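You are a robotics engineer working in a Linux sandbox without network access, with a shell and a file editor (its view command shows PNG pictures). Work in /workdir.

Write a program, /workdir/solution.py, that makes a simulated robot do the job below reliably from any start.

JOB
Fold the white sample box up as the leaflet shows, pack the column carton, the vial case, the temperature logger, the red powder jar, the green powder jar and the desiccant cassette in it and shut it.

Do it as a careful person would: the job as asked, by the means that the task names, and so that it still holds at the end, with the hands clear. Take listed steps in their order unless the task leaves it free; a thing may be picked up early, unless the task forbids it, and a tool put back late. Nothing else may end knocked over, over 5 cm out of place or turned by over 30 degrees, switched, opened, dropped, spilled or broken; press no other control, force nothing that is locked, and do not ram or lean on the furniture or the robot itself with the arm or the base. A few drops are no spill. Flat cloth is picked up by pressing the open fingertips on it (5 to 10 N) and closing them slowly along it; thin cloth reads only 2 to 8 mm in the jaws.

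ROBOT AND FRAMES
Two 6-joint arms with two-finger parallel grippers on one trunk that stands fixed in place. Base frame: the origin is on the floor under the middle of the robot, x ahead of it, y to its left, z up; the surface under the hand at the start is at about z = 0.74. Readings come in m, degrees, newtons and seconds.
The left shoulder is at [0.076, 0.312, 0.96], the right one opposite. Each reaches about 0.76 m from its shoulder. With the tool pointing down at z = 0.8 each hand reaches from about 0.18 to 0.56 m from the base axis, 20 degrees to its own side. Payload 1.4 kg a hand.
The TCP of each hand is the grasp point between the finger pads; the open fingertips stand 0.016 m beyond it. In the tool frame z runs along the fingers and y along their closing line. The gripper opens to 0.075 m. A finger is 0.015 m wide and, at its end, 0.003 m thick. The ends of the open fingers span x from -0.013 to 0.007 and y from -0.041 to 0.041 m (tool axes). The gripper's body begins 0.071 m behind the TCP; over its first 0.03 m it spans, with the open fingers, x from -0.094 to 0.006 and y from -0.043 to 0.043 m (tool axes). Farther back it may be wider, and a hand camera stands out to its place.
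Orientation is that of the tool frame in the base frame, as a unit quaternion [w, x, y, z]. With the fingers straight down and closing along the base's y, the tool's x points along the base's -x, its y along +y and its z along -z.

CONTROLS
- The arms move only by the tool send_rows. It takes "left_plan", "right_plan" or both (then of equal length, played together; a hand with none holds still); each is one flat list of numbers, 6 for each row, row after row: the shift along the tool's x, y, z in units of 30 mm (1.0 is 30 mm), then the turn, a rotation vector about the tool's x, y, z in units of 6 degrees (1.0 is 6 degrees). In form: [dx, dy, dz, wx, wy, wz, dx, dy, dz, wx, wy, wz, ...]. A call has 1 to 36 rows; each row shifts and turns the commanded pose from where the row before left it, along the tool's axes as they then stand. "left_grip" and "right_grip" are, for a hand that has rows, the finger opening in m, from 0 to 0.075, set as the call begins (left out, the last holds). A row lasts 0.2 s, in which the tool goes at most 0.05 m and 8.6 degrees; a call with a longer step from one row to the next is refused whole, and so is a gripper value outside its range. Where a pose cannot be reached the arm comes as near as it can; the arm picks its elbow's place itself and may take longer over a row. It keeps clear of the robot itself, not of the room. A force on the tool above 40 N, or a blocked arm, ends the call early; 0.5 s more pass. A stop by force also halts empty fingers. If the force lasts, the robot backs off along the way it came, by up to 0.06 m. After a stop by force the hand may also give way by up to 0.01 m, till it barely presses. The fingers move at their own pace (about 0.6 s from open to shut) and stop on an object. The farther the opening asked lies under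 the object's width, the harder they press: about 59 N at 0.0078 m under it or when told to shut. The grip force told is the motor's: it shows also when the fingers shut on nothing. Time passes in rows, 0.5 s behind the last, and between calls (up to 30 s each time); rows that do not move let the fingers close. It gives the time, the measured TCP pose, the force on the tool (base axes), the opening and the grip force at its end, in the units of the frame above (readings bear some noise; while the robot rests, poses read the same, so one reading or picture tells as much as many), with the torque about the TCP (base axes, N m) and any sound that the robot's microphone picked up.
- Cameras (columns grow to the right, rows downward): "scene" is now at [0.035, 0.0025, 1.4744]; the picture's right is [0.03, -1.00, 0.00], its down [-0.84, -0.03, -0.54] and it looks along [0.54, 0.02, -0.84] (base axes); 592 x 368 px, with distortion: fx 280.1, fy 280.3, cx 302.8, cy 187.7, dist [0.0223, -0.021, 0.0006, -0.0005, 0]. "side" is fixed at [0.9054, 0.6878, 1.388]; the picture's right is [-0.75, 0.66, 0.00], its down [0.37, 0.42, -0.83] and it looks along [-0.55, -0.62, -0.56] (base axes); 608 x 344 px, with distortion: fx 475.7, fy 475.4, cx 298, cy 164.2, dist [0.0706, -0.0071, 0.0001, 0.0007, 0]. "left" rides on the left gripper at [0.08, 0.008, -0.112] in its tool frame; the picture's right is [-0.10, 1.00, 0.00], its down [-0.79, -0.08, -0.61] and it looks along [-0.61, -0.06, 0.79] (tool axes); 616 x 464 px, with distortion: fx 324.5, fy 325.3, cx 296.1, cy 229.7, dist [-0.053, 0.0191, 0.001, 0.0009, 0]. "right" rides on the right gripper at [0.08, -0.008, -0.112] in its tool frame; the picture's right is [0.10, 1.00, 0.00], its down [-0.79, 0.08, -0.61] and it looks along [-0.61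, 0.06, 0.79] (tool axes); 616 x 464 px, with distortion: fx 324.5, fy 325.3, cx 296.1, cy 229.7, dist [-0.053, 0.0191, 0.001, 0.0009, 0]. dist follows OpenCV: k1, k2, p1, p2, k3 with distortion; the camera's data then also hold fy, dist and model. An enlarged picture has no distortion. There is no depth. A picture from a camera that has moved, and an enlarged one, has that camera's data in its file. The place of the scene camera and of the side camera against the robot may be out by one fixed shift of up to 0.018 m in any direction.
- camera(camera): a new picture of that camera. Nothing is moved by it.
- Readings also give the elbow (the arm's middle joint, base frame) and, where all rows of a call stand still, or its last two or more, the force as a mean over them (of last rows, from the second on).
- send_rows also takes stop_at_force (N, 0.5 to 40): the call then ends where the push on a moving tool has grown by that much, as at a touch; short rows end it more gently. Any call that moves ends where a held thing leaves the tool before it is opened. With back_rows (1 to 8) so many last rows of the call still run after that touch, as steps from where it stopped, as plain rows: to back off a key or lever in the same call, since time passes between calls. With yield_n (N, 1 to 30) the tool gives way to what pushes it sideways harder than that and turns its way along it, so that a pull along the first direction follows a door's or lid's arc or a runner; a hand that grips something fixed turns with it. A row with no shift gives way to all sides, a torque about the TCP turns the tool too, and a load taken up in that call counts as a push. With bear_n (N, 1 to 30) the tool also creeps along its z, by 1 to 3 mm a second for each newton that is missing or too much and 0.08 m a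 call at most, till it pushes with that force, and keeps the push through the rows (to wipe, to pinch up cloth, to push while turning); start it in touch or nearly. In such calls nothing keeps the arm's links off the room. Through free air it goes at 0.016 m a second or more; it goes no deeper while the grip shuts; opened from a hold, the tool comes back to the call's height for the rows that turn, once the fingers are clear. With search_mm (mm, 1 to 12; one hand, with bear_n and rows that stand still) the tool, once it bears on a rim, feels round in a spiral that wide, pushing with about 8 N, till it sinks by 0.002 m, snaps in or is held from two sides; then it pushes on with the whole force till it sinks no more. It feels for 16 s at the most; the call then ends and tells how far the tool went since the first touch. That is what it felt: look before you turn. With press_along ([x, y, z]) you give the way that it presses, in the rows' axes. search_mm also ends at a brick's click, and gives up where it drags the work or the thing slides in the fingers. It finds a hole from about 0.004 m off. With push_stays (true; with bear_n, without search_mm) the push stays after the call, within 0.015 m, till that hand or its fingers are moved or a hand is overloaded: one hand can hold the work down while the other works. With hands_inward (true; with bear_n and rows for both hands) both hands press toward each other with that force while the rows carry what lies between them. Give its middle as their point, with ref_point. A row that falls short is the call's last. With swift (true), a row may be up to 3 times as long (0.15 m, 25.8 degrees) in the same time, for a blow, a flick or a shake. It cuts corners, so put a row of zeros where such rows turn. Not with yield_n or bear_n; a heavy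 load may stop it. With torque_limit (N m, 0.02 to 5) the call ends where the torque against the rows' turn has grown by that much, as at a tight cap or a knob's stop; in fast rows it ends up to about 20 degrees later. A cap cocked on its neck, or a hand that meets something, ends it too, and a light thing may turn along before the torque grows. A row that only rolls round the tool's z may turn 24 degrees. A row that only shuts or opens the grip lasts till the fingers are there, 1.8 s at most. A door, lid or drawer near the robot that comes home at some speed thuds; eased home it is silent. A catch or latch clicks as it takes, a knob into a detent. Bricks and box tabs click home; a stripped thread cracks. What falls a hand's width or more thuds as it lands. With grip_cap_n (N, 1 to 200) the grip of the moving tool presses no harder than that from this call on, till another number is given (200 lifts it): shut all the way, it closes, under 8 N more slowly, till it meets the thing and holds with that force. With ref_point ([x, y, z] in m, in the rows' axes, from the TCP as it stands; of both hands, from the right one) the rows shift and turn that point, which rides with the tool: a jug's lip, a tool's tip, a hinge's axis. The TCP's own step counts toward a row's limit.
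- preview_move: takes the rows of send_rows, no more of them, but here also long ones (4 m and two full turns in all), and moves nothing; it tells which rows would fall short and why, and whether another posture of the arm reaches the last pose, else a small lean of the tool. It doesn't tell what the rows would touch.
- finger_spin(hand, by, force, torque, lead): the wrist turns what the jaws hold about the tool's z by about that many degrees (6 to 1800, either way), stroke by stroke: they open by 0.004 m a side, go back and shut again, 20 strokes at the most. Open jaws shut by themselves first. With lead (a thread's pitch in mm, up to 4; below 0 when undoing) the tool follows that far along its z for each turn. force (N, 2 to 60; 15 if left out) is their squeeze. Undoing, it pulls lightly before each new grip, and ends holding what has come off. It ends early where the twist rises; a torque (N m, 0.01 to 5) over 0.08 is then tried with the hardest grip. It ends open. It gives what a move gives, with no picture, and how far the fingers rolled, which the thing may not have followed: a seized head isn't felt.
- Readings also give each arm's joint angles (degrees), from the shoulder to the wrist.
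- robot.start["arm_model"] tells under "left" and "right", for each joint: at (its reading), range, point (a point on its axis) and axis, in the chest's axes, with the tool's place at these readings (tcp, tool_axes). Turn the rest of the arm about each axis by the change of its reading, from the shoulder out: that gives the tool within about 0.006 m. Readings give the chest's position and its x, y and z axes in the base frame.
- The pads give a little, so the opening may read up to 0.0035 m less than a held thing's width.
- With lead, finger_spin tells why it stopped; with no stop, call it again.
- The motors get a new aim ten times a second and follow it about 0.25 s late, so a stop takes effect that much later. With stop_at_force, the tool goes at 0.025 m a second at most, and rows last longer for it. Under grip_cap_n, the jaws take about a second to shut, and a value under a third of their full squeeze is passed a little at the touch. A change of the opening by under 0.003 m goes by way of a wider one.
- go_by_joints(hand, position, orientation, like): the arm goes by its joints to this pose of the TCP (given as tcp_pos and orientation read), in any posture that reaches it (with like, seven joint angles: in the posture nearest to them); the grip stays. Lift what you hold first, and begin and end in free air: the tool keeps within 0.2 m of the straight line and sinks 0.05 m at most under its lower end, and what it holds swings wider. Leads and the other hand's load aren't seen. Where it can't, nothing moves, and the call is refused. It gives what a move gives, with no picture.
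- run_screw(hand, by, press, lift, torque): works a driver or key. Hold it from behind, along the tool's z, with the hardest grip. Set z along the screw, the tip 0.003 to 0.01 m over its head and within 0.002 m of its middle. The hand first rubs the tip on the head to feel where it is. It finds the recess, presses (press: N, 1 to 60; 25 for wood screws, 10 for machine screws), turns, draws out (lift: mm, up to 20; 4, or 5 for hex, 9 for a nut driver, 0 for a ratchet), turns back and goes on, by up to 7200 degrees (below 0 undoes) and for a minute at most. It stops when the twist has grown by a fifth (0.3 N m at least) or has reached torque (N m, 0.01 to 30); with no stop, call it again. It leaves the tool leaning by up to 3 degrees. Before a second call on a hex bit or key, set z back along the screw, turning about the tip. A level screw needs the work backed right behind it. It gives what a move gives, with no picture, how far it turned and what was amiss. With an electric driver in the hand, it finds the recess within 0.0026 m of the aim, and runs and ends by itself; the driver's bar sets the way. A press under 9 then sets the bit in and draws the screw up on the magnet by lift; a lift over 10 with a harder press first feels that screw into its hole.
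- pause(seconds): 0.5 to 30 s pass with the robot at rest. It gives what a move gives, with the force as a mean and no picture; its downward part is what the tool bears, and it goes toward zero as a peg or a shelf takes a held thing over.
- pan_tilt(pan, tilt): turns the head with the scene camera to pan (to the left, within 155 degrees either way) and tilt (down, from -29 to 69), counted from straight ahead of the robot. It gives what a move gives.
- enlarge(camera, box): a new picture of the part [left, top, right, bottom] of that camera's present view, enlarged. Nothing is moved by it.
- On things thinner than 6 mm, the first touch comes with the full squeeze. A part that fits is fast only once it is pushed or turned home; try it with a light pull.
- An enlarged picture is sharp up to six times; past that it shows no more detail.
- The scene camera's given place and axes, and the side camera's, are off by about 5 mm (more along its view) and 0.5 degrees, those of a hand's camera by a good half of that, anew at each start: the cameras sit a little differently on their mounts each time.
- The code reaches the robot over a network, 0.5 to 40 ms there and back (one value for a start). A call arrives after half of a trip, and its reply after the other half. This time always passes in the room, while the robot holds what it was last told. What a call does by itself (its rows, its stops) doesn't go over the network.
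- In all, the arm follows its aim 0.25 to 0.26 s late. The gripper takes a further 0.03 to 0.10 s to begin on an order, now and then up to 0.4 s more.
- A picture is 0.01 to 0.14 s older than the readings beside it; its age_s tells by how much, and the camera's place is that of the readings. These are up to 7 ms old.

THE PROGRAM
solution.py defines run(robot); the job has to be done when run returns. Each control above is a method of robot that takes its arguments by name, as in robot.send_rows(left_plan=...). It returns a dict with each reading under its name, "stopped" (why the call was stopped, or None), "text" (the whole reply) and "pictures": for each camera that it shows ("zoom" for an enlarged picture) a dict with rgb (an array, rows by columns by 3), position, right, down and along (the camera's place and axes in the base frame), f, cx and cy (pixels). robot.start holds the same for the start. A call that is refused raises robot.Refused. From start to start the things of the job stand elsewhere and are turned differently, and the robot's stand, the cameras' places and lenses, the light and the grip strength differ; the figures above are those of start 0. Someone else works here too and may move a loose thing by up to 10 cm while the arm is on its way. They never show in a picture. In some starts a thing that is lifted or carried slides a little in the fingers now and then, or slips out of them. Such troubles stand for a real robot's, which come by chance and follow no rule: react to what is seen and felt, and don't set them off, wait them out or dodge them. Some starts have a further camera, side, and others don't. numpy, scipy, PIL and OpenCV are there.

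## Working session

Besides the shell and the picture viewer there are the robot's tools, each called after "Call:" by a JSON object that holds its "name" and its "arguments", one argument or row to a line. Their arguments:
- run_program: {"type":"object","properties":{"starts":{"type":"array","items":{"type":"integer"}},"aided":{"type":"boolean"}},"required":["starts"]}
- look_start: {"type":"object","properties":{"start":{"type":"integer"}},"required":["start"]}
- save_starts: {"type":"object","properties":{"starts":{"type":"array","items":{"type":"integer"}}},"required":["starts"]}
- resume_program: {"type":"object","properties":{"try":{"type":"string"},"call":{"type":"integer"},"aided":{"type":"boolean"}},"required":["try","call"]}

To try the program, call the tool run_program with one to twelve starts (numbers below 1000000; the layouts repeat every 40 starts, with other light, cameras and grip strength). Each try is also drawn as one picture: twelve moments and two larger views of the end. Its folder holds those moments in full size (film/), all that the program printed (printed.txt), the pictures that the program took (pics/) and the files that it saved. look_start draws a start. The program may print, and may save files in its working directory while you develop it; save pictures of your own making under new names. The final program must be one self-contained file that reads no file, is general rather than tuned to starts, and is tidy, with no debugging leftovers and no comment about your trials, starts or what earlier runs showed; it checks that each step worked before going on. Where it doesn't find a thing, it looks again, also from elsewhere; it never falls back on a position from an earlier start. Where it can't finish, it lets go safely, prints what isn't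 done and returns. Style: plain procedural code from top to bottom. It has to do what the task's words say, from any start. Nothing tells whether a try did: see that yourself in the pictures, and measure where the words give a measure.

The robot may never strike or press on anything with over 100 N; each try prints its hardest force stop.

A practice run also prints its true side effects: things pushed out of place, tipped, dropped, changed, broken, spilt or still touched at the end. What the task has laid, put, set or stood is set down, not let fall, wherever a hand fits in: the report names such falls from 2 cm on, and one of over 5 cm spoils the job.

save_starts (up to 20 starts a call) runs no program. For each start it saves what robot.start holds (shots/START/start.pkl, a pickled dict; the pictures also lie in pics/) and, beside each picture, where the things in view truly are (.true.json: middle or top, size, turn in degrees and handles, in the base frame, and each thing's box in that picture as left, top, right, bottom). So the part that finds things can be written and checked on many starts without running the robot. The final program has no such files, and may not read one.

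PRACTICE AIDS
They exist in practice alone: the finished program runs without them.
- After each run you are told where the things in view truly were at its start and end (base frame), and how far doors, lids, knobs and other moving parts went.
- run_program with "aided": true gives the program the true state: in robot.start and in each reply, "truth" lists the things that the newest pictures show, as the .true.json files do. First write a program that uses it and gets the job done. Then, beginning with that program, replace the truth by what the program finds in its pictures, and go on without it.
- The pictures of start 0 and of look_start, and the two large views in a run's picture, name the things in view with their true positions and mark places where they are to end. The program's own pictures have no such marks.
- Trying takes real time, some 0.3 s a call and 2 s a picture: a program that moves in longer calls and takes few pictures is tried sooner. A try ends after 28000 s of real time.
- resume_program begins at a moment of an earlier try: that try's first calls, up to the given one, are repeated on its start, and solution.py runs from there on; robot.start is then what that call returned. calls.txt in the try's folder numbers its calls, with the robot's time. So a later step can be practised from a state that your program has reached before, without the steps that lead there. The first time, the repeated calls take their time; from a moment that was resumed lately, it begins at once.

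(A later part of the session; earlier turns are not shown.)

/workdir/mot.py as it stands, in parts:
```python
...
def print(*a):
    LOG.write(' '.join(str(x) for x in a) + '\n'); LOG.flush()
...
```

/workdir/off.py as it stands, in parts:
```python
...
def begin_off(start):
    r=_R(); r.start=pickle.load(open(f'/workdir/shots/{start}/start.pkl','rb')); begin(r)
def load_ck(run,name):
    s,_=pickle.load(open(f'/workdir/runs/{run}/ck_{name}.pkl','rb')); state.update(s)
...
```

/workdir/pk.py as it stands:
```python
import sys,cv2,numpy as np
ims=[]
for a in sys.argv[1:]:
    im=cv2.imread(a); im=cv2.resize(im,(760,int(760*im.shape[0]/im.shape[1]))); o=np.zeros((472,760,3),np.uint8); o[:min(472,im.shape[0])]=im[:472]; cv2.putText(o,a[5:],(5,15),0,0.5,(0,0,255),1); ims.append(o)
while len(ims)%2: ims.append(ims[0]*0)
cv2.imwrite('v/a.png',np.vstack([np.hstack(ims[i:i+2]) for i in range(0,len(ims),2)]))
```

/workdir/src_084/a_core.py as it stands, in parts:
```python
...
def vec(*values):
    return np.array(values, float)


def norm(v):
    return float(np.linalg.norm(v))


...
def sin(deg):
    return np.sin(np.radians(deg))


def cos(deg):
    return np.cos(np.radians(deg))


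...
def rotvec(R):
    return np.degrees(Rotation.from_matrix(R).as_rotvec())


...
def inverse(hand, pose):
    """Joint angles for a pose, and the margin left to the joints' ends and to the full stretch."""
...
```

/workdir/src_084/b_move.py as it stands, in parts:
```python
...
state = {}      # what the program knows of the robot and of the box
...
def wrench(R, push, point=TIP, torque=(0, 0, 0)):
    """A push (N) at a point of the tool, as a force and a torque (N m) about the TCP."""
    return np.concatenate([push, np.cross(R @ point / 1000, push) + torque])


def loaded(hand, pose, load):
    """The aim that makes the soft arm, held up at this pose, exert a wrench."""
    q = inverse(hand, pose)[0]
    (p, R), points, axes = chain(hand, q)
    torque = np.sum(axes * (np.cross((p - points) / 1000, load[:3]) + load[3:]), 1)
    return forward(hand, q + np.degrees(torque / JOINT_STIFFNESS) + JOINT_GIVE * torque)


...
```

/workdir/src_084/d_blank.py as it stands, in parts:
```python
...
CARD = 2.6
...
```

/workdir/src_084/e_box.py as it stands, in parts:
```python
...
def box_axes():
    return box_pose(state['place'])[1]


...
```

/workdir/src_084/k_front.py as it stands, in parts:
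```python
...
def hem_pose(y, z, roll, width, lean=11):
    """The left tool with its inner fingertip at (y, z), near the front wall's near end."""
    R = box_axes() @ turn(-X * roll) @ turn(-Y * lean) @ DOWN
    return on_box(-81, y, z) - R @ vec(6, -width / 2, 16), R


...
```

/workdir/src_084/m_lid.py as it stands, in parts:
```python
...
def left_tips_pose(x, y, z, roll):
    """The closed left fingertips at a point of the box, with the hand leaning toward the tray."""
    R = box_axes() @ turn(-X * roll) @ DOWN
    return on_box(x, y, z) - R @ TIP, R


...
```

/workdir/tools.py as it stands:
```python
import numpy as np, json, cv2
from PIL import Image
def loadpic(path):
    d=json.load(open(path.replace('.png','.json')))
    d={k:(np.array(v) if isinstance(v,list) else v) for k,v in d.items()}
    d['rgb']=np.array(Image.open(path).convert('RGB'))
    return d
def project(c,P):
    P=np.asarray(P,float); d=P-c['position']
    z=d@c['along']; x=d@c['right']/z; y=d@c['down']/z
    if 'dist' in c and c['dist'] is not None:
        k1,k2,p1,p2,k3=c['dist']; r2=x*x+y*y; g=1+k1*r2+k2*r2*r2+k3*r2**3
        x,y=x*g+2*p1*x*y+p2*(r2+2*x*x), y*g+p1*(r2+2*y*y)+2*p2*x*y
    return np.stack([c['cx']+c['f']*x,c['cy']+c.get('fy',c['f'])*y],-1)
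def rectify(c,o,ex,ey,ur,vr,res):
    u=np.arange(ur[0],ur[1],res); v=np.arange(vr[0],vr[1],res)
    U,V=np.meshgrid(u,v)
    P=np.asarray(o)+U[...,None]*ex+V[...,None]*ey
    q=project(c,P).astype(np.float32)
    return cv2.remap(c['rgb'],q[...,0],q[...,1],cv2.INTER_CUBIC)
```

View /workdir/v/a.png

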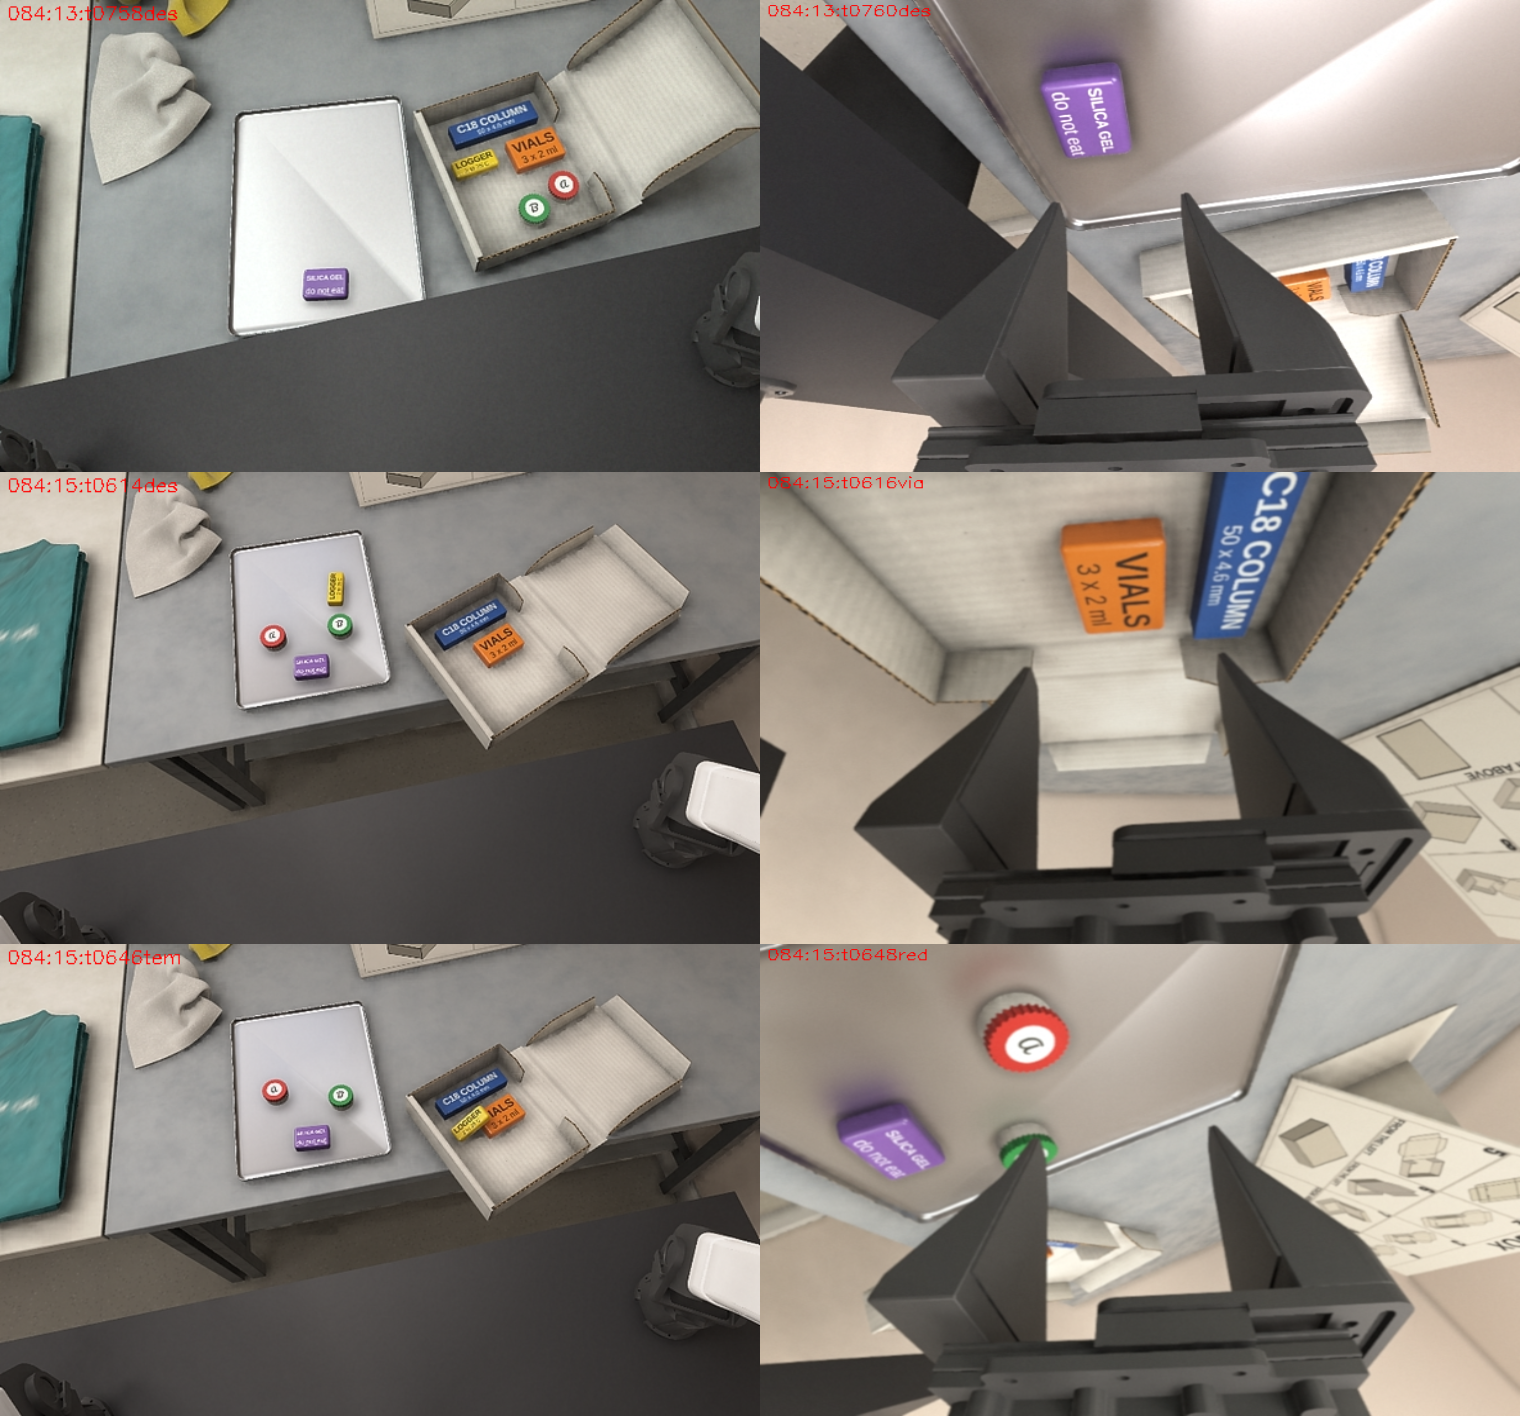

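```bash
cd /workdir; cat src/i_crease.py; grep -n "^562\|^561\|^563" runs/084_start15/calls.txt | cut -c1-400
```

```text
# ---------------------------------------------------------------- creasing a flap with one hand
# One finger pins the card behind the crease, the other catches the flap's edge; the hand rolls and closes.
# A crease springs back to a fixed share of the angle that it was held at.

WIDTH = {'near wall': 48.5, 'far wall': 48.5, 'near wing': 39.2, 'far wing': 39.2, 'lid flap': 43.0, 'inner wall': 45.3, 'front wall': 56.3}
SPRING_BACK = 0.58
FLEX = 2.8      # fingertips that bear down stand so much farther out than they are read


def flap_angle(name):
    """A flap's angle; the narrow wall top counts toward the walls on either side of it."""
    return state['angles'][name] + state['angles']['wall top'] * {'inner wall': 1, 'front wall': 0.12}.get(name, 0)


def crease_at(name, side, along, lean=0):
    """A spot `along` a crease. `side` tells which finger pins the card; `lean` lifts the fingers' sloping edge."""
    _, point, out, _ = PANELS[name]
    out = box_axes() @ out
    axis = np.cross(out, Z)
    hinge = on_box(point[0], point[1], CARD) + axis * along
    return dict(name=name, hinge=hinge, out=out, axis=axis, side=side, width=WIDTH[name], angle=flap_angle(name),
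                flex=-FLEX * out[:2] @ unit((hinge - ARM_BASE['right'])[:2]),
                upright=np.array([np.cross(side * out, -Z), side * out, -Z]).T @ turn(-Y * lean))


def bite_pose(crease, pin, width, roll, lift=0):
    """The pose with one fingertip `pin` mm behind the crease."""
    R = turn(crease['axis'] * roll) @ crease['upright']
    return crease['hinge'] - crease['out'] * pin + Z * lift - R @ vec(-3, -crease['side'] * width / 2, 16), R


def bite_room(crease):
    spots, steps = [crease['hinge'] - crease['out'] * 12], [(20, 75, 0, 80), (20, 75, -2)]
    if crease['angle'] < 13:
        spots.append(crease['hinge'] + crease['out'] * (crease['width'] + 6))
        steps += [(5, 60, -2), (12, 52, 35)]
    elif crease['angle'] < 45:
        steps += [(22, 55, 30), (22, 14, 31)]
    else:
        steps += [(52, 75, 0), (48, 35, 34), (40, 20, 34)]
    support = on_table(*spots)
    return support if support < 0 else min(support, room('right', [bite_pose(crease, *step) for step in steps]) - 8)


def best_crease(name, liked):
    """The place along a crease, and the way round of the hand, that leave the arm room."""
    shifts = (25, 10) if name in HEM else (0, -22, 22)
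    creases = [crease_at(name, side, -along * side) for side in (liked, -liked) for along in shifts]
    return first_fit(creases, lambda crease: min(bite_room(crease), 20) - 6 * (crease['side'] != liked), 15)


def bite_now(crease):
    """The present distance of the pin behind the crease, the opening and the roll."""
    p, R = where('right')
    width = opening('right')
    pin = (crease['hinge'] - p - R @ vec(0, -crease['side'] * width / 2, 16)) @ crease['out']
    return pin, width, atan2(R[:, 2] @ crease['out'], -R[2, 2])


def bear(crease, steps, press, inward=0.28, share=1, **options):
    """Go through (pin, opening, roll) steps while the pin bears down.
    `inward` is the push away from the flap and `share` the load on the pin, both as parts of the whole."""
    def load(pose, width, press, inward):
        full = wrench(pose[1], -Z - crease['out'] * inward, vec(0, -crease['side'] * (width / 2 + 1.5) * share, 16)) * press
        bend = np.abs(inverse('right', loaded('right', pose, full))[0] - inverse('right', pose)[0]).max()
        return full * min(1, 24 / bend, state['most press'] / press)

    poses = [bite_pose(crease, *step) for step in steps]
    loads = [load(pose, step[1], press, inward) for pose, step in zip(poses, steps)]
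    # A call may only end with the arm trailing its aim by a modest way.
    ends = [load(poses[-1], steps[-1][1], press * part, inward * way) for part, way in ((1, 1), (1, 0.7), (1, 0.4), (1, 0), (0.8, 0), (0.6, 0))]
    last = first_fit(ends, lambda end: 44 + 3.3 * norm(end[:3]) - norm(loaded('right', poses[-1], end)[0] - poses[-1][0]), 0)
    rows = glide_rows('right', poses, loads, options.pop('step', 4), options.pop('swivel', 3))
    rows += rows[-1:] * options.pop('rest', 0)
    if last is not ends[0]:
        rows += plan('right', [loaded('right', poses[-1], last)], 30, start=to_true('right', rows[-1]))
        state['push']['right'] = last
    done = send({'right': rows}, {'right': options.pop('grip', None)}, **options)
    if not done:
        trace(crease, 'stop')
        state['most press'] = max(min(state['most press'], press) * 0.9, 18) - 2
    return done


def straddle(crease, pin, roll=-2):
    """Set the open jaws down astride the flap."""
    high, first = 15 + crease['width'] * sin(min(crease['angle'], 90)), pin
    if crease['name'] == 'front wall':
        high, first = high + 48, pin - 5 - max(48 * cos(crease['angle'] + flap_angle('inner wall')), 0)
    way = [bite_pose(crease, first, 75, roll, high), bite_pose(crease, first, 75, roll, max(high - 30, 12)), bite_pose(crease, pin, 75, roll, 7)]
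    return (swing('right', bite_pose(crease, first, 75, roll, max(high, 75)), grip=75, grip_cap_n=200)
            and glide('right', way, step=15, swivel=7, rest=0) and bear(crease, [(pin, 75, roll)], 6, 0, 0, step=3))


def widest_pin(crease):
    """How far behind the crease the pin may stand with the other finger still beyond the flap's edge."""
    return 69 - crease['width'] * cos(crease['angle']) - 1.3 * sin(crease['angle'])


def roll_up(crease, start, end, press, stop=3, **options):
    """Roll about the pin with the flap's edge held in the jaws, which close no farther than `stop`."""
    def span(pin, roll):
        rise = crease['width'] * sin(crease['angle']) + pin * sin(roll)
        return pin * cos(roll) + np.sqrt(max(crease['width'] ** 2 - rise ** 2, 0))

    pin, width, _ = bite_now(crease)
    steps = [(pin, max(width + span(pin, roll) - span(pin, start), stop), roll) for roll in np.linspace(start, end, 4)[1:]]
    done = bear(crease, steps, press, rest=1, **options)
    if done: trace(crease, 'roll')
    return done


def jaw_opening(crease, pin, roll, angle):
    """The opening at which the free finger holds the flap at an angle."""
    pin += crease['flex']
    if angle < 90 + roll:
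        width = min(crease['width'], 49.5)
        return (pin + width * cos(angle) + 1.5 * sin(angle)) * cos(roll) + (width * sin(angle) - 1.3) * sin(roll)
    slope = -sin(angle) / cos(angle)
    return (0.4 + slope * pin) / (sin(roll) + slope * cos(roll))


def let_go(crease):
    pin, width, roll = bite_now(crease)
    if width < 66 and not state['lost']['right']:
        bear(crease, [(pin, 75, roll)], 10, 0, step=9, grip=75, grip_cap_n=200)
    if crease['name'] == 'front wall' and flap_angle('inner wall') > 40:
        way = (pin + 2, 75, roll, 4), (max(pin, 25), 75, roll * 0.8, 25), (25, 75, roll * 0.3, 85), (25, 75, 0, 115)
    else:
        way = (pin, 75, roll, 3), (pin, 75, roll * 0.6, 25), (min(pin, 25), 75, 0, 80)
    glide('right', [bite_pose(crease, *step) for step in way], step=14, swivel=7, grip=75, grip_cap_n=200, rest=0)
    regain('right')


def dwell(seconds):
    set_grip('right', None, rows=int(seconds * 5))


def lift_flap(crease):
    """Raise a flap that lies flat."""
    pin = 68 - crease['width'] * cos(crease['angle'])
    if straddle(crease, pin) and bear(crease, [(pin, 68, -2)], 6, 0, 0, grip=0, grip_cap_n=5, rest=3):
        pin, width, _ = bite_now(crease)
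        if width > crease['width'] - 6 and bear(crease, [(pin, width, -3.5)], 24, share=0.3) and set_grip('right', 0, rows=2, grip_cap_n=16):
            trace(crease, 'firm')
            if roll_up(crease, -3, 16, 24) and roll_up(crease, 16, 34, 24, grip_cap_n=11):
                dwell(1.5)


def catch_flap(crease, pin, stop, roll, start=-2):
    """Close on the edge of a partly raised flap, no farther than `stop`, and roll it up. True if the pin kept its place."""
    if not (straddle(crease, pin, start) and bear(crease, [(pin, 75, start)], 22, share=0.8)
            and bear(crease, [(pin, 67, start)], 22, share=0.8, grip=stop, grip_cap_n=11, rest=2) and roll_up(crease, start, 15, 22, stop)):
        return False
    pin = bite_now(crease)[0]
    return roll_up(crease, 15, roll, 22, stop, grip_cap_n=9) and bite_now(crease)[0] > pin - 4


def tip_flap(crease, target):
    """Turn a partly raised flap over to an angle, or as far as it goes without the box slipping."""
    # Seen from the front, a half-raised far flap can't be told from a lower one.
    pin = min(widest_pin(crease), 27 if crease['name'] == 'far wall' else 40)
    going = catch_flap(crease, pin, jaw_opening(crease, pin - 3, 25, target - 18), 30)
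    for _ in range(4):
        pin, width, _ = bite_now(crease)
        last = jaw_opening(crease, pin - 1, 30, target)
        if not going or not last + 2.5 < width < jaw_opening(crease, pin, 30, 75):
            break
        goal = max(width - 18, last)
        cap = 13 if width > jaw_opening(crease, pin, 30, 92) else 25
        going = bear(crease, [(pin, goal, 30)], 22 if cap < 20 else 19, 0.25, rest=1, grip=goal, grip_cap_n=cap) and opening('right') < width - 3
        trace(crease, 'draw')
    if not state['lost']['right']:
        dwell(3)


def overbend_flap(crease, target):
    """Bend a standing flap far over and keep it there a while, so that it springs back to upright."""
    def bend(angle, most, load, cap=40, rest=0):
        pin, radius = bite_now(crease)[0], 0.65 * crease['width']
        roll = min(atan2(radius * sin(angle), pin + crease['flex'] + radius * cos(angle)), most)
        width = min(jaw_opening(crease, pin, roll, angle), 73)
        done = bear(crease, [(pin, width, roll)], *load, rest=rest, grip=width, grip_cap_n=cap)
        if done: trace(crease, 'flat %d' % angle)
        return done

    pin = min(widest_pin(crease) + 1, crease['width'] + 15)
    if not (straddle(crease, pin) and bear(crease, [(pin, 75, -2), (pin, 75, 10)], 18, 0.15, swivel=5)):
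        return
    for angle, roll, load in ((77, 26, (18, 0.22, 1)), (112, 30, (18, 0.22, 1)), (132, 35, (20, 0.25, 0.5)), (152, 25, (18, 0.1, 0))):
        if crease['angle'] + 14 < angle < target - 6 and not (angle > 140 and crease['name'] in SIDE_WALLS) and not bend(angle, roll, load):
            return
    if crease['name'] in SIDE_WALLS:
        # The ears scrape on the bottom from here on, so the outer finger has to bear the load.
        pin, width, roll = bite_now(crease)
        if bear(crease, [(pin, width, roll - 3)], 25, 0.28, -1, rest=1):
            trace(crease, 'shift')
            bend(target, 34, (25, 0.25, -1), 18, 26)
    else:
        bend(target, 30, (18, 0.1, 0), 40, 26)


def crease_flap(name, rest, good, fair):
    """Work a flap until it stands by itself at about `rest` degrees; `good` is enough, and `fair` will do after some tries."""
    target, bends, liked = rest / SPRING_BACK, 0, -1 if name == 'far wall' else 1
    ears = [name.replace('wall', end + ' ear') for end in ('front', 'back') if name in SIDE_WALLS]
    state['most press'] = 25
    for _ in range(16):
        if flap_angle(name) >= (good if bends < 3 else fair):
            return
        make_room(lambda: bite_room(best_crease(name, liked)), 3)
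        crease = best_crease(name, liked)
        state['most press'] = min(state['most press'] + 2, 25)
        trace(crease, '-- ' + name)
        if crease['angle'] < 13:
            lift_flap(crease)
        elif crease['angle'] < 45:
            tip_flap(crease, min(target, 140 if name == 'inner wall' else 124))
        else:
            overbend_flap(crease, min(target + 4 * bends, 172))
            bends += 1
        let_go(crease)
        look(name, *ears if bends else ())
        if flap_angle(name) < crease['angle'] + 2:
            liked = -crease['side']
    if flap_angle(name) < fair:
        raise Trouble('the %s would not stay up' % name)
561:561 1141.5 s send_rows
562:562 1143.2 s send_rows
563:563 1144.0 s go_by_joints
```

```bash
cd /workdir; for s in 10 13 15 18 19; do echo "=== $s"; awk '/CHECKPOINT front/{f=1} /CHECKPOINT s4_/{f=0} f' runs/084_start$s/log.txt | grep -v "^     \|ERR" | sed 's/\[ */[/g; s/  */ /g; s/\. / /g; s/\.\]/]/g; s/nS.*fFE=[0-9]*//' | cut -c1-150 | head -32; done
```

```text
=== 10
CHECKPOINT front303 t 618.1
 #309 STOP row 8 (right hand): the held thing left the tool; the comma of 8
#309 stand d31.6 o56.6 r16.7 g0 F=54 T=2 I=56  [-4 -12 -0]
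 #310 STOP row 1 (right hand): the held thing left the tool; the comma of 15
 look #314 t637 F=48 T=2 I=57 () [378 -252 -10] 0.39 
 make room -8 [380 -228 -8]
 shifted wall
 look #323 t657 () [383 -233 -9] 0.39 
CHECKPOINT front323 t 657.1
#331 stand d34.1 o53.4 r30.9 g0 F=89 T=2 I=56  [1 3 -0]
#332 glance 54.2 d32.6 o53.4 r30.9 g0 F=89 T=2 I=56  [1 4 -0]
#332 upright d32.6 o53.4 r30.9 g0 F=89 T=2 I=56  [1 4 -0]
#337 goal 57,61 at -81,60,59 roll28 F [0 -2 -4] o46 g0 F=89 T=5 I=84  [1 4 -0]
#338 goal 57,53 at -81,61,50 roll27 F [0 -1 -6] o46 g1 F=89 T=7 I=101  [1 4 -0]
#339 goal 60,43 at -80,62,46 roll28 F [1 1 -9] o46 g2 F=90 T=9 I=106  [1 4 -0]
#340 goal 65,36 at -82,64,43 roll29 F [2 2 -12] o47 g4 F=90 T=12 I=110  [1 4 -0]
#341 goal 72,30 at -81,65,42 roll25 F [1 4 -11] o47 g4 F=90 T=12 I=114  [1 4 -0]
#343 goal 0,1 at -82,71,38 roll14 F [1 -1 -12] o17 g53 F=90 T=24 I=121  [-0 4 -1]
#345 goal 78,34 at -80,81,36 roll4 F [-1 0 -3] o8 g53 F=91 T=57 I=122  [1 5 -0]
#346 goal 74,32 at -80,73,32 roll2 F [-0 1 -3] o22 g1 F=88 T=42 I=108  [2 10 -0]
#347 goal 74,14 at -86,82,4 roll0 F [0 -0 -7] o22 g1 F=90 T=45 I=118  [1 19 -1]
#348 goal 79,14 at -85,86,4 roll-1 F [0 -1 -5] o9 g53 F=91 T=57 I=122  [3 13 -0]
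#350 goal 0,2 at -86,77,4 roll-1 F [0 -1 -5] o9 g53 F=91 T=58 I=122  [1 4 -0]
#358 goal 0,29 at -85,75,5 roll-1 F [-0 -0 -1] o9 g9 F=90 T=79 I=101  [1 2 -0]
 #359 TEXT ['heard: click, click']
#360 goal 15,29 at -84,71,5 roll-1 F [-0 -0 -1] o15 g0 F=90 T=82 I=97  [1 2 -0]
 look #366 t741 F=90 T=92 I=94 () [386 -227 -9] 0.36 
=== 13
CHECKPOINT front409 t 798.3
#417 stand d38.9 o54.1 r30.5 g0 F=93 T=3 I=73  [1 -0 -0]
 look #418 t813 () [382 -204 -8] 0.42 
#418 glance 58.5 d37.9 o54.1 r30.5 g0 F=93 T=3 I=73  [2 0 -0]
#419 upright d37.7 o57.7 r31.0 g0 F=89 T=2 I=73  [2 0 -0]
#424 goal 57,61 at -84,64,56 roll26 F [0 -1 -4] o46 g0 F=89 T=3 I=88  [2 0 -0]
#425 goal 57,53 at -84,63,52 roll27 F [0 -1 -7] o46 g0 F=91 T=4 I=96  [2 0 -0]
#426 goal 60,43 at -82,64,48 roll28 F [1 1 -11] o46 g2 F=91 T=6 I=102  [2 0 -0]
#427 goal 65,36 at -83,66,45 roll29 F [2 2 -14] o46 g3 F=90 T=8 I=108  [2 0 -0]
#428 goal 72,30 at -82,67,45 roll25 F [1 4 -14] o47 g4 F=90 T=8 I=112  [2 0 -0]
#430 goal 0,1 at -84,78,51 roll14 F [2 -2 -18] o8 g57 F=90 T=7 I=120  [0 0 -0]
#432 goal 78,34 at -84,79,51 roll5 F [0 -0 -11] o7 g57 F=90 T=9 I=129  [2 0 -0]
#433 goal 74,32 at -83,72,49 roll3 F [0 0 -8] o22 g0 F=85 T=6 I=114  [2 -0 -0]
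#434 goal 74,14 at -82,76,18 roll2 F [-0 1 -10] o22 g4 F=90 T=24 I=132  [4 10 -0]
#435 goal 79,14 at -84,86,16 roll-1 F [0 -1 -7] o8 g50 F=91 T=56 I=123  [4 8 1]
 look #437 t851 () [386 -196 -8] 1.02 
#437 goal 0,2 at -87,77,16 roll-1 F [0 -1 -7] o8 g49 F=91 T=57 I=122  [0 0 1]
 #442 TEXT ['right hand out of reach, approached as far as the arm can: row 5 (row 5: the arm would meet the other arm; short by 0.006 m and 1.0 degre
 make room -134 [380 -200 -8]
 shifted wall
 look #461 t910 () [378 -199 -8] 0.39 
CHECKPOINT front461 t 909.7
#469 stand d37.4 o53.1 r30.6 g0 F=90 T=33 I=72  [0 -0 1]
 look #470 t924 () [378 -199 -8] 0.54 
#470 glance 57.7 d36.9 o53.1 r30.6 g0 F=90 T=33 I=72  [0 0 1]
#471 upright d37.0 o57.0 r31.3 g0 F=86 T=33 I=72  [0 0 1]
#475 goal 57,61 at -84,64,54 roll26 F [0 -1 -3] o46 g0 F=86 T=33 I=72  [0 0 1]
#476 goal 57,53 at -85,65,45 roll26 F [-0 -0 -6] o46 g1 F=87 T=34 I=87  [0 0 1]
#477 goal 60,43 at -83,67,39 roll27 F [0 2 -8] o46 g2 F=88 T=38 I=96  [0 0 1]
#478 goal 65,36 at -83,68,36 roll28 F [0 4 -9] o46 g3 F=88 T=40 I=99  [0 0 1]
#479 goal 72,30 at -83,69,35 roll23 F [1 6 -9] o47 g4 F=88 T=42 I=103  [0 0 1]
#481 goal 0,1 at -83,78,31 roll12 F [1 1 -10] o11 g57 F=90 T=54 I=117  [-1 1 -0]
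=== 15
CHECKPOINT front345 t 715.7
#353 stand d35.2 o53.3 r31.1 g0 F=88 T=48 I=6  [-1 -1 1]
 look #354 t730 () [388 -203 -9] 0.61 
#354 glance 55.6 d34.2 o53.3 r31.1 g0 F=88 T=48 I=6  [-1 0 1]
#355 upright d33.8 o54.8 r31.6 g0 F=85 T=49 I=6  [-1 0 1]
#361 goal 57,61 at -81,58,68 roll28 F [1 -2 -5] o46 g1 F=86 T=53 I=16  [-1 0 1]
#362 goal 57,53 at -81,60,49 roll28 F [-1 1 -6] o46 g2 F=86 T=86 I=15  [-1 -1 1]
#363 goal 60,43 at -80,62,42 roll28 F [-1 3 -7] o47 g2 F=86 T=93 I=21  [-1 -1 1]
#364 goal 65,36 at -80,63,41 roll29 F [-0 5 -8] o47 g4 F=86 T=92 I=23  [-1 -1 1]
#365 goal 72,30 at -79,64,42 roll25 F [0 6 -10] o47 g4 F=86 T=92 I=23  [-1 -1 1]
 #367 STOP row 5 (left hand): the held thing left the tool; the comman of 7
 peek #367 hem
 REFUSED go_by_joints it found no way there; nothing moved
 look #375 t762 F=52 T=28 I=42 () [386 -229 -6] 0.42 
 make room -12 [380 -200 -8]
 shifted wall
 look #384 t782 () [381 -201 -8] 0.41 
CHECKPOINT front384 t 782.1
#392 stand d38.2 o53.3 r30.9 g0 F=91 T=56 I=10  [0 -1 0]
 look #393 t797 () [380 -202 -8] 0.52 
#393 glance 58.0 d37.1 o53.3 r30.9 g0 F=91 T=56 I=10  [1 -0 0]
#394 upright d37.1 o57.0 r31.5 g0 F=86 T=56 I=10  [1 -0 0]
#399 goal 57,61 at -83,62,60 roll27 F [1 -2 -4] o46 g0 F=86 T=65 I=13  [1 -0 0]
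#400 goal 57,53 at -82,61,48 roll27 F [-1 1 -6] o46 g1 F=86 T=88 I=16  [1 -0 0]
#401 goal 60,43 at -80,64,42 roll27 F [-0 3 -7] o47 g3 F=86 T=93 I=22  [1 -0 0]
#402 goal 65,36 at -80,65,39 roll28 F [-0 5 -7] o47 g4 F=87 T=92 I=30  [1 -0 0]
#403 goal 72,30 at -79,65,38 roll24 F [-0 7 -9] o47 g4 F=88 T=97 I=30  [1 -0 0]
#405 goal 0,1 at -81,75,34 roll13 F [-0 1 -10] o14 g55 F=89 T=97 I=62  [-0 -0 -1]
#407 goal 78,34 at -79,72,35 roll6 F [-1 1 -6] o14 g55 F=89 T=96 I=63  [2 -3 -1]
#408 goal 74,32 at -80,76,32 roll2 F [-1 1 -3] o22 g2 F=88 T=94 I=53  [3 7 -1]
#409 goal 74,14 at -82,80,16 roll1 F [-1 0 -10] o23 g4 F=89 T=97 I=62  [3 11 -1]
#410 goal 79,14 at -78,77,17 roll1 F [-1 1 -6] o8 g55 F=90 T=71 I=109  [8 -2 0]
=== 18
CHECKPOINT front331 t 687.0
 #338 STOP row 4 (right hand): the held thing left the tool; the comma of 8
#338 stand d33.7 o54.9 r19.3 g0 F=50 T=8 I=55  [-11 -20 -1]
 look #343 t719 F=48 T=3 I=57 (I=55) [332 -258 -26] 0.31 
 make room -8 [344 -228 -16]
 shifted wall
 look #353 t741 () [342 -229 -16] 0.32 
CHECKPOINT front353 t 740.7
#361 stand d36.5 o53.4 r30.4 g0 F=91 T=10 I=55  [-0 1 0]
 look #362 t756 () [342 -231 -16] 0.45 
#362 glance 55.4 d34.5 o53.4 r30.4 g0 F=91 T=10 I=55  [0 3 0]
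#363 upright d34.3 o55.0 r31.6 g0 F=89 T=10 I=55  [0 2 0]
#370 goal 57,61 at -81,61,59 roll27 F [0 -1 -4] o46 g0 F=89 T=12 I=82  [0 2 0]
#371 goal 57,53 at -82,61,50 roll27 F [0 -1 -7] o46 g2 F=89 T=15 I=99  [0 2 0]
#372 goal 60,43 at -80,63,48 roll28 F [1 1 -10] o46 g2 F=89 T=16 I=103  [0 2 0]
#373 goal 65,36 at -80,65,44 roll29 F [1 3 -12] o47 g4 F=89 T=18 I=107  [0 2 0]
#374 goal 72,30 at -80,66,43 roll24 F [1 5 -12] o47 g3 F=89 T=19 I=110  [0 2 0]
#376 goal 0,1 at -80,76,37 roll13 F [1 0 -12] o14 g58 F=90 T=35 I=122  [-1 3 -1]
#378 goal 78,34 at -75,79,36 roll4 F [-1 -0 -4] o8 g59 F=91 T=57 I=122  [5 -2 0]
#379 goal 74,32 at -77,71,36 roll3 F [-1 1 -2] o22 g1 F=88 T=42 I=106  [5 4 -1]
#380 goal 74,14 at -85,81,7 roll1 F [-0 1 -6] o22 g1 F=90 T=47 I=115  [6 14 -1]
#381 goal 79,14 at -85,85,7 roll-1 F [0 -1 -5] o8 g58 F=91 T=57 I=122  [7 7 0]
 look #383 t793 () [348 -226 -16] 0.67 
#383 goal 0,2 at -90,78,7 roll-1 F [0 -1 -5] o8 g58 F=91 T=58 I=122  [1 2 0]
#388 goal 0,29 at -89,78,8 roll-1 F [-0 0 -0] o9 g10 F=90 T=66 I=114  [1 2 0]
#390 goal 15,29 at -89,74,8 roll-1 F [-0 0 -1] o15 g0 F=90 T=70 I=107  [1 2 0]
#392 goal 26,29 at -90,71,8 roll-1 F [0 -0 -0] o26 g0 F=90 T=70 I=107  [1 2 0]
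#394 goal 0,29 at -89,77,8 roll-1 F [-0 0 -0] o8 g36 F=90 T=72 I=108  [1 2 0]
 #396 TEXT ['heard: click, click']
#396 goal 26,29 at -90,72,8 roll-2 F [-0 -0 0] o26 g0 F=90 T=90 I=91  [1 1 0]
 look #402 t837 F=89 T=95 I=94 () [350 -227 -16] 0.34 
=== 19
CHECKPOINT front300 t 631.0
#308 stand d31.8 o53.2 r31.0 g0 F=78 T=46 I=14  [-2 -3 -0]
 look #309 t646 () [366 -237 -8] 0.47 
#309 glance 49.3 d26.7 o53.2 r31.0 g0 F=78 T=46 I=14  [-2 2 0]
 look #314 t656 F=48 T=28 I=32 () [367 -238 -8] 0.40 
CHECKPOINT front314 t 656.1
#322 stand d35.7 o54.0 r31.2 g0 F=85 T=43 I=13  [-1 -0 -1]
 look #323 t673 () [367 -240 -8] 0.48 
#323 glance 55.3 d33.7 o54.0 r31.2 g0 F=85 T=43 I=13  [-1 2 -1]
#324 upright d33.8 o54.0 r31.2 g0 F=85 T=43 I=13  [-1 2 -1]
#328 goal 57,61 at -82,58,63 roll28 F [1 -1 -4] o46 g0 F=86 T=60 I=22  [-1 2 -1]
#329 goal 57,53 at -81,57,49 roll28 F [-0 1 -6] o46 g2 F=86 T=81 I=28  [-2 2 -1]
#330 goal 60,43 at -80,59,43 roll28 F [0 3 -8] o46 g3 F=86 T=86 I=31  [-2 2 -1]
#331 goal 65,36 at -81,59,42 roll30 F [1 4 -10] o47 g4 F=86 T=87 I=31  [-2 2 -1]
#332 goal 72,30 at -80,60,44 roll26 F [1 5 -11] o47 g4 F=86 T=87 I=31  [-2 2 -1]
#334 goal 0,1 at -82,74,40 roll14 F [1 -1 -13] o13 g54 F=89 T=97 I=62  [-2 2 -1]
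#336 goal 78,34 at -81,73,41 roll6 F [-0 1 -6] o13 g53 F=89 T=97 I=62  [-2 2 -1]
#337 goal 74,32 at -81,71,35 roll3 F [-0 1 -3] o22 g1 F=88 T=91 I=56  [-1 7 -1]
#338 goal 74,14 at -82,75,19 roll2 F [-0 0 -10] o22 g4 F=89 T=96 I=62  [-1 11 -2]
#339 goal 79,14 at -80,77,19 roll1 F [-0 0 -7] o8 g54 F=90 T=72 I=109  [3 1 0]
 look #341 t708 () [372 -240 -8] 0.95 
#341 goal 0,2 at -85,77,19 roll1 F [-0 0 -7] o8 g54 F=90 T=72 I=108  [-2 2 0]
 #349 TEXT ['heard: click, click']
#349 goal 0,29 at -84,77,19 roll1 F [-0 0 0] o10 g7 F=90 T=92 I=88  [-2 3 0]
 look #355 t741 F=90 T=91 I=94 () [372 -239 -8] 0.36 
```

```bash
cd /workdir; for s in 7; do echo "=== $s"; awk '/CHECKPOINT front/{f=1} /CHECKPOINT s4_/{f=0} f' runs/084_start$s/log.txt | grep -v "^     \|ERR" | sed 's/\[ */[/g; s/  */ /g; s/\. / /g; s/\.\]/]/g' | cut -c1-150 | head -34; done; awk '/#442 TEXT/{f=1} /CHECKPOINT front461/{f=0} f' runs/084_start13/log.txt | cut -c1-200; python3 pk.py runs/084_start7/looks/p032[67]*
```

```text
=== 7
CHECKPOINT front307 t 626.1
#315 stand d35.5 o53.6 r31.0 g0 F=90 T=4 I=56 nS=82 fS=82 nFE=90 fFE=90 [0 -2 -0]
 look #316 t640 () [392 -202 -1] 0.59 
#316 glance 56.0 d34.5 o53.6 r31.0 g0 F=90 T=4 I=56 nS=82 fS=82 nFE=90 fFE=90 [0 -0 -0]
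#317 upright d33.9 o54.9 r32.0 g0 F=89 T=4 I=56 nS=82 fS=82 nFE=90 fFE=90 [0 -0 -0]
#322 goal 57,61 at -83,61,59 roll27 F [0 -1 -3] o46 g0 F=89 T=7 I=83 nS=82 fS=82 nFE=90 fFE=90 [0 -0 -0]
#323 goal 57,53 at -80,64,47 roll27 F [-1 1 -4] o46 g1 F=89 T=10 I=108 nS=82 fS=82 nFE=90 fFE=90 [0 -0 -0]
#324 goal 60,43 at -79,65,44 roll27 F [-1 2 -8] o46 g2 F=90 T=12 I=111 nS=83 fS=83 nFE=90 fFE=90 [0 -0 -0]
 #325 STOP row 5 (left hand): the arm was blocked (hand on something o of 5
#325 goal 65,36 at -77,55,50 roll32 F [0 0 0] o46 g1 F=79 T=8 I=102 nS=83 fS=83 nFE=88 fFE=88 [1 -2 -0]
 peek #325 hem
 look #333 t667 F=52 T=4 I=72 () [385 -218 -6] 0.44 
CHECKPOINT front333 t 667.3
#341 stand d38.4 o53.6 r30.6 g0 F=92 T=6 I=70 nS=82 fS=83 nFE=104 fFE=105 [0 -2 0]
 look #342 t683 () [384 -218 -6] 0.56 
#342 glance 58.1 d37.3 o53.6 r30.6 g0 F=92 T=6 I=70 nS=82 fS=83 nFE=104 fFE=105 [1 -0 0]
#343 upright d37.6 o56.4 r30.9 g0 F=89 T=6 I=70 nS=82 fS=83 nFE=90 fFE=90 [1 -0 0]
#347 goal 57,61 at -82,61,58 roll27 F [0 -1 -2] o46 g0 F=90 T=7 I=86 nS=82 fS=83 nFE=90 fFE=90 [1 -0 0]
#348 goal 57,53 at -81,64,47 roll26 F [-0 0 -5] o46 g1 F=89 T=10 I=108 nS=82 fS=83 nFE=89 fFE=89 [1 -2 0]
#349 goal 60,43 at -79,65,43 roll27 F [-1 2 -8] o46 g3 F=90 T=12 I=112 nS=83 fS=83 nFE=90 fFE=90 [1 -2 0]
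#350 goal 65,36 at -79,66,41 roll28 F [-0 5 -9] o46 g3 F=90 T=14 I=114 nS=83 fS=83 nFE=90 fFE=90 [1 -2 0]
 #351 STOP row 5 (left hand): the arm was blocked (hand on something o of 5
#351 goal 72,30 at -78,55,49 roll27 F [0 0 0] o46 g2 F=80 T=9 I=103 nS=84 fS=84 nFE=88 fFE=88 [1 -2 0]
 peek #351 hem
 look #359 t710 F=52 T=2 I=74 () [376 -231 -12] 0.42 
 make room -5 [392 -200 0]
 shifted wall
 look #368 t730 () [390 -202 -1] 0.44 
CHECKPOINT front368 t 729.8
#376 stand d37.2 o54.6 r30.8 g0 F=91 T=5 I=70 nS=83 fS=84 nFE=91 fFE=92 [-0 -2 -0]
 look #377 t744 () [390 -202 -1] 0.52 
#377 glance 57.8 d36.7 o54.6 r30.8 g0 F=91 T=5 I=70 nS=83 fS=84 nFE=91 fFE=92 [0 -1 -0]
#378 upright d36.8 o56.4 r31.4 g0 F=89 T=5 I=70 nS=83 fS=84 nFE=90 fFE=90 [0 -1 -0]
#384 goal 57,61 at -81,62,59 roll27 F [0 -2 -4] o46 g1 F=90 T=7 I=82 nS=83 fS=84 nFE=90 fFE=90 [0 -1 -0]
  #442 TEXT ['right hand out of reach, approached as far as the arm can: row 5 (row 5: the arm would meet the other arm; short by 0.006 m and 1.0 degrees)']
  look #448 t871 F=68 T=27 I=12 () [ 417. -202.  -12.] -0.05 ERR [ -51.2 -172.5    0.2]
  look #449 t871 F=45 T=28 I=77 () [481. -45. -15.] 0.17 ERR [ 13. -15.  -3.]
  look #450 t871 F=56 T=6 I=98 () [484. -36. -15.] 0.24 ERR [15.5 -5.8 -2.5]
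  make room -134 [ 380. -200.   -8.]
  shifted wall
  look #461 t910  () [ 378. -199.   -8.] 0.39 
```

View /workdir/v/a.png

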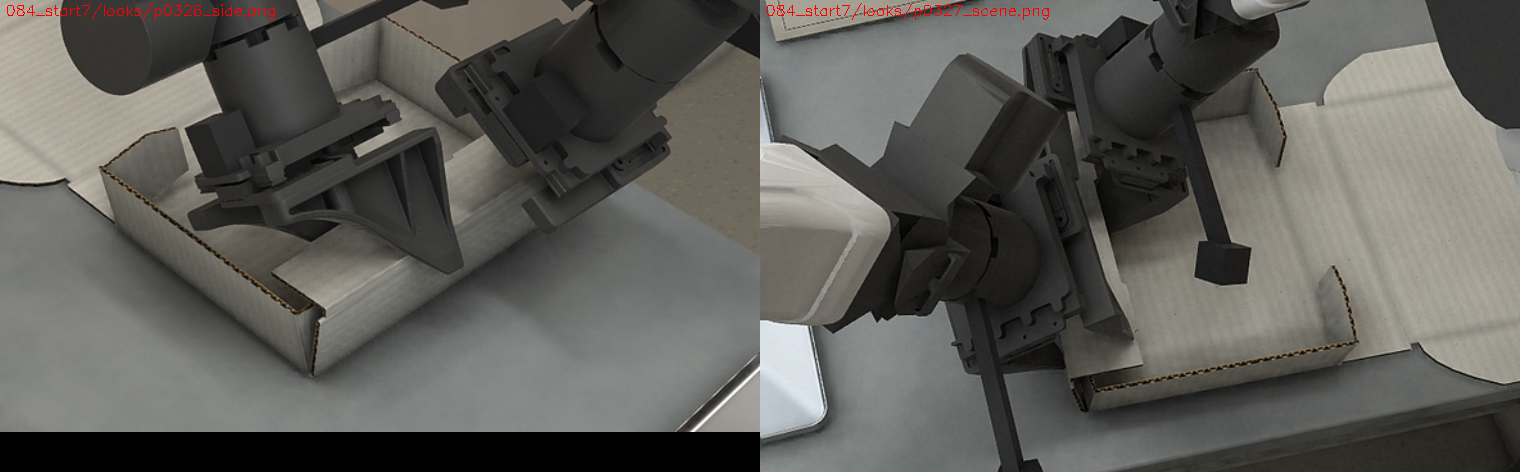

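```bash
cd /workdir; cat > t20.py <<'E'
from off import *
begin_off(17)
for s,ck,obs in ((7,'front307',((60,43,65,44),(65,36,66,42),(72,30,66,41))),(10,'front323',((60,43,62,46),(65,36,64,43),(72,30,65,42))),(13,'front409',((60,43,64,48),(65,36,66,45),(72,30,67,45))),(18,'front353',((60,43,63,48),(65,36,65,44),(72,30,66,43))),(19,'front314',((60,43,59,43),(65,36,59,42),(72,30,60,44)))):
    load_ck('084_start%d'%s,ck); out=[]
    for (angle,push),(gy,gz,ay,az) in zip(((25,7),(42,8),(58,8)),obs):
        y, z = 89 - 32 * cos(angle), 57 - 32 * sin(angle)
        pose = hem_pose(y, z, 28 if angle < 50 else 22, 46)
        load = wrench(pose[1], box_axes() @ vec(0, sin(max(angle, 0)), -cos(angle)) * push, vec(6, -23, 16))
        L=loaded('left',pose,load); A=hem_pose(ay,az,28 if angle<50 else 25,46)
        out.append('%.0f/%.0f'%(norm(L[0]-A[0]),norm(rotvec(L[1].T@A[1]))))
    print(s,state['place'].round(),out)
for s in (0,2,4,10,12,13,14,15,16,18,19):
    f=glob.glob('runs/084_start%d/ck_s6_*'%s)[0]; load_ck('084_start%d'%s,f.split('ck_')[1][:-4])
    on=left_tips_pose(-20,-10,CARD,35); L=loaded('left',on,wrench(on[1],-Z*14))
    print(s,state['place'].round(),'%.0f/%.0f'%(norm(L[0]-on[0]),norm(rotvec(L[1].T@on[1]))), (inverse('left',L)[0]-inverse('left',on)[0]), inverse('left',on))
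E
python3 t20.py
```

```text
7 [ 392. -200.   -1.] ['64/12', '84/15', '88/18']
10 [ 383. -233.   -9.] ['65/12', '82/14', '85/17']
13 [ 382. -204.   -8.] ['63/11', '79/14', '83/17']
18 [ 342. -229.  -16.] ['61/11', '76/13', '79/16']
19 [ 367. -238.   -8.] ['67/12', '87/15', '92/17']
0 [ 386. -120.   -1.] 95/15 [ 0.   5.6  2.8  5.5  7.6 -1.9] (array([42.8, 57.1, 81.5, 16.6, 64.5, 47.1]), np.float64(60.89285406379622))
2 [ 358. -117.   -1.] 94/15 [ 0.   5.4  2.7  6.   7.4 -1.9] (array([44.9, 52.8, 90.5, 10.6, 65.7, 49.9]), np.float64(63.70157125555845))
4 [ 362. -117.    1.] 95/16 [ 0.   5.4  2.7  6.2  7.3 -1.9] (array([44.7, 52.8, 90.6, 10.1, 66.2, 50.9]), np.float64(64.16923421251137))
10 [ 357. -148.   -0.] 101/16 [ 0.   5.7  2.9  6.6  7.2 -1.9] (array([47.7, 56.4, 83.4, 13. , 67.1, 52.9]), np.float64(61.635411796536104))
12 [393. -67.  -1.] 84/14 [ 0.   5.1  2.5  4.5  7.9 -1.9] (array([37.3, 52.1, 91.5, 13.8, 62.5, 42. ]), np.float64(60.526412614361675))
13 [ 320. -175.    8.] 114/19 [-0.   5.8  3.1  9.1  5.8 -1.9] (array([54.3, 53.5, 90.1,  4.6, 74.5, 66.7]), np.float64(51.34554635097878))
14 [400.  21.  -1.] 67/12 [-0.   4.4  2.1  2.3  8.4 -1.9] (array([ 26.8,  46.2, 103. ,  13.7,  59. ,  30.8]), np.float64(56.96677779427674))
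15 [ 343. -200.   22.] 132/21 [-0.   6.3  3.4 11.   4.2 -1.9] (array([56.1, 57. , 83.4,  5.2, 83. , 79.9]), np.float64(38.07092302512865))
16 [ 364. -118.   -0.] 95/16 [ 0.   5.4  2.7  6.1  7.4 -1.9] (array([44.5, 53.5, 89.2, 11.3, 65.8, 50. ]), np.float64(63.771559691364885))
18 [ 354. -114.   -8.] 87/14 [ 0.   5.3  2.6  4.5  7.9 -1.9] (array([44.4, 54.2, 87.2, 16.1, 62.5, 42. ]), np.float64(60.51552126296039))
19 [377. -92.  -1.] 89/15 [ 0.   5.3  2.6  5.3  7.7 -1.9] (array([41. , 52.4, 91.1, 12.1, 64.1, 46.1]), np.float64(62.08837812460209))
```

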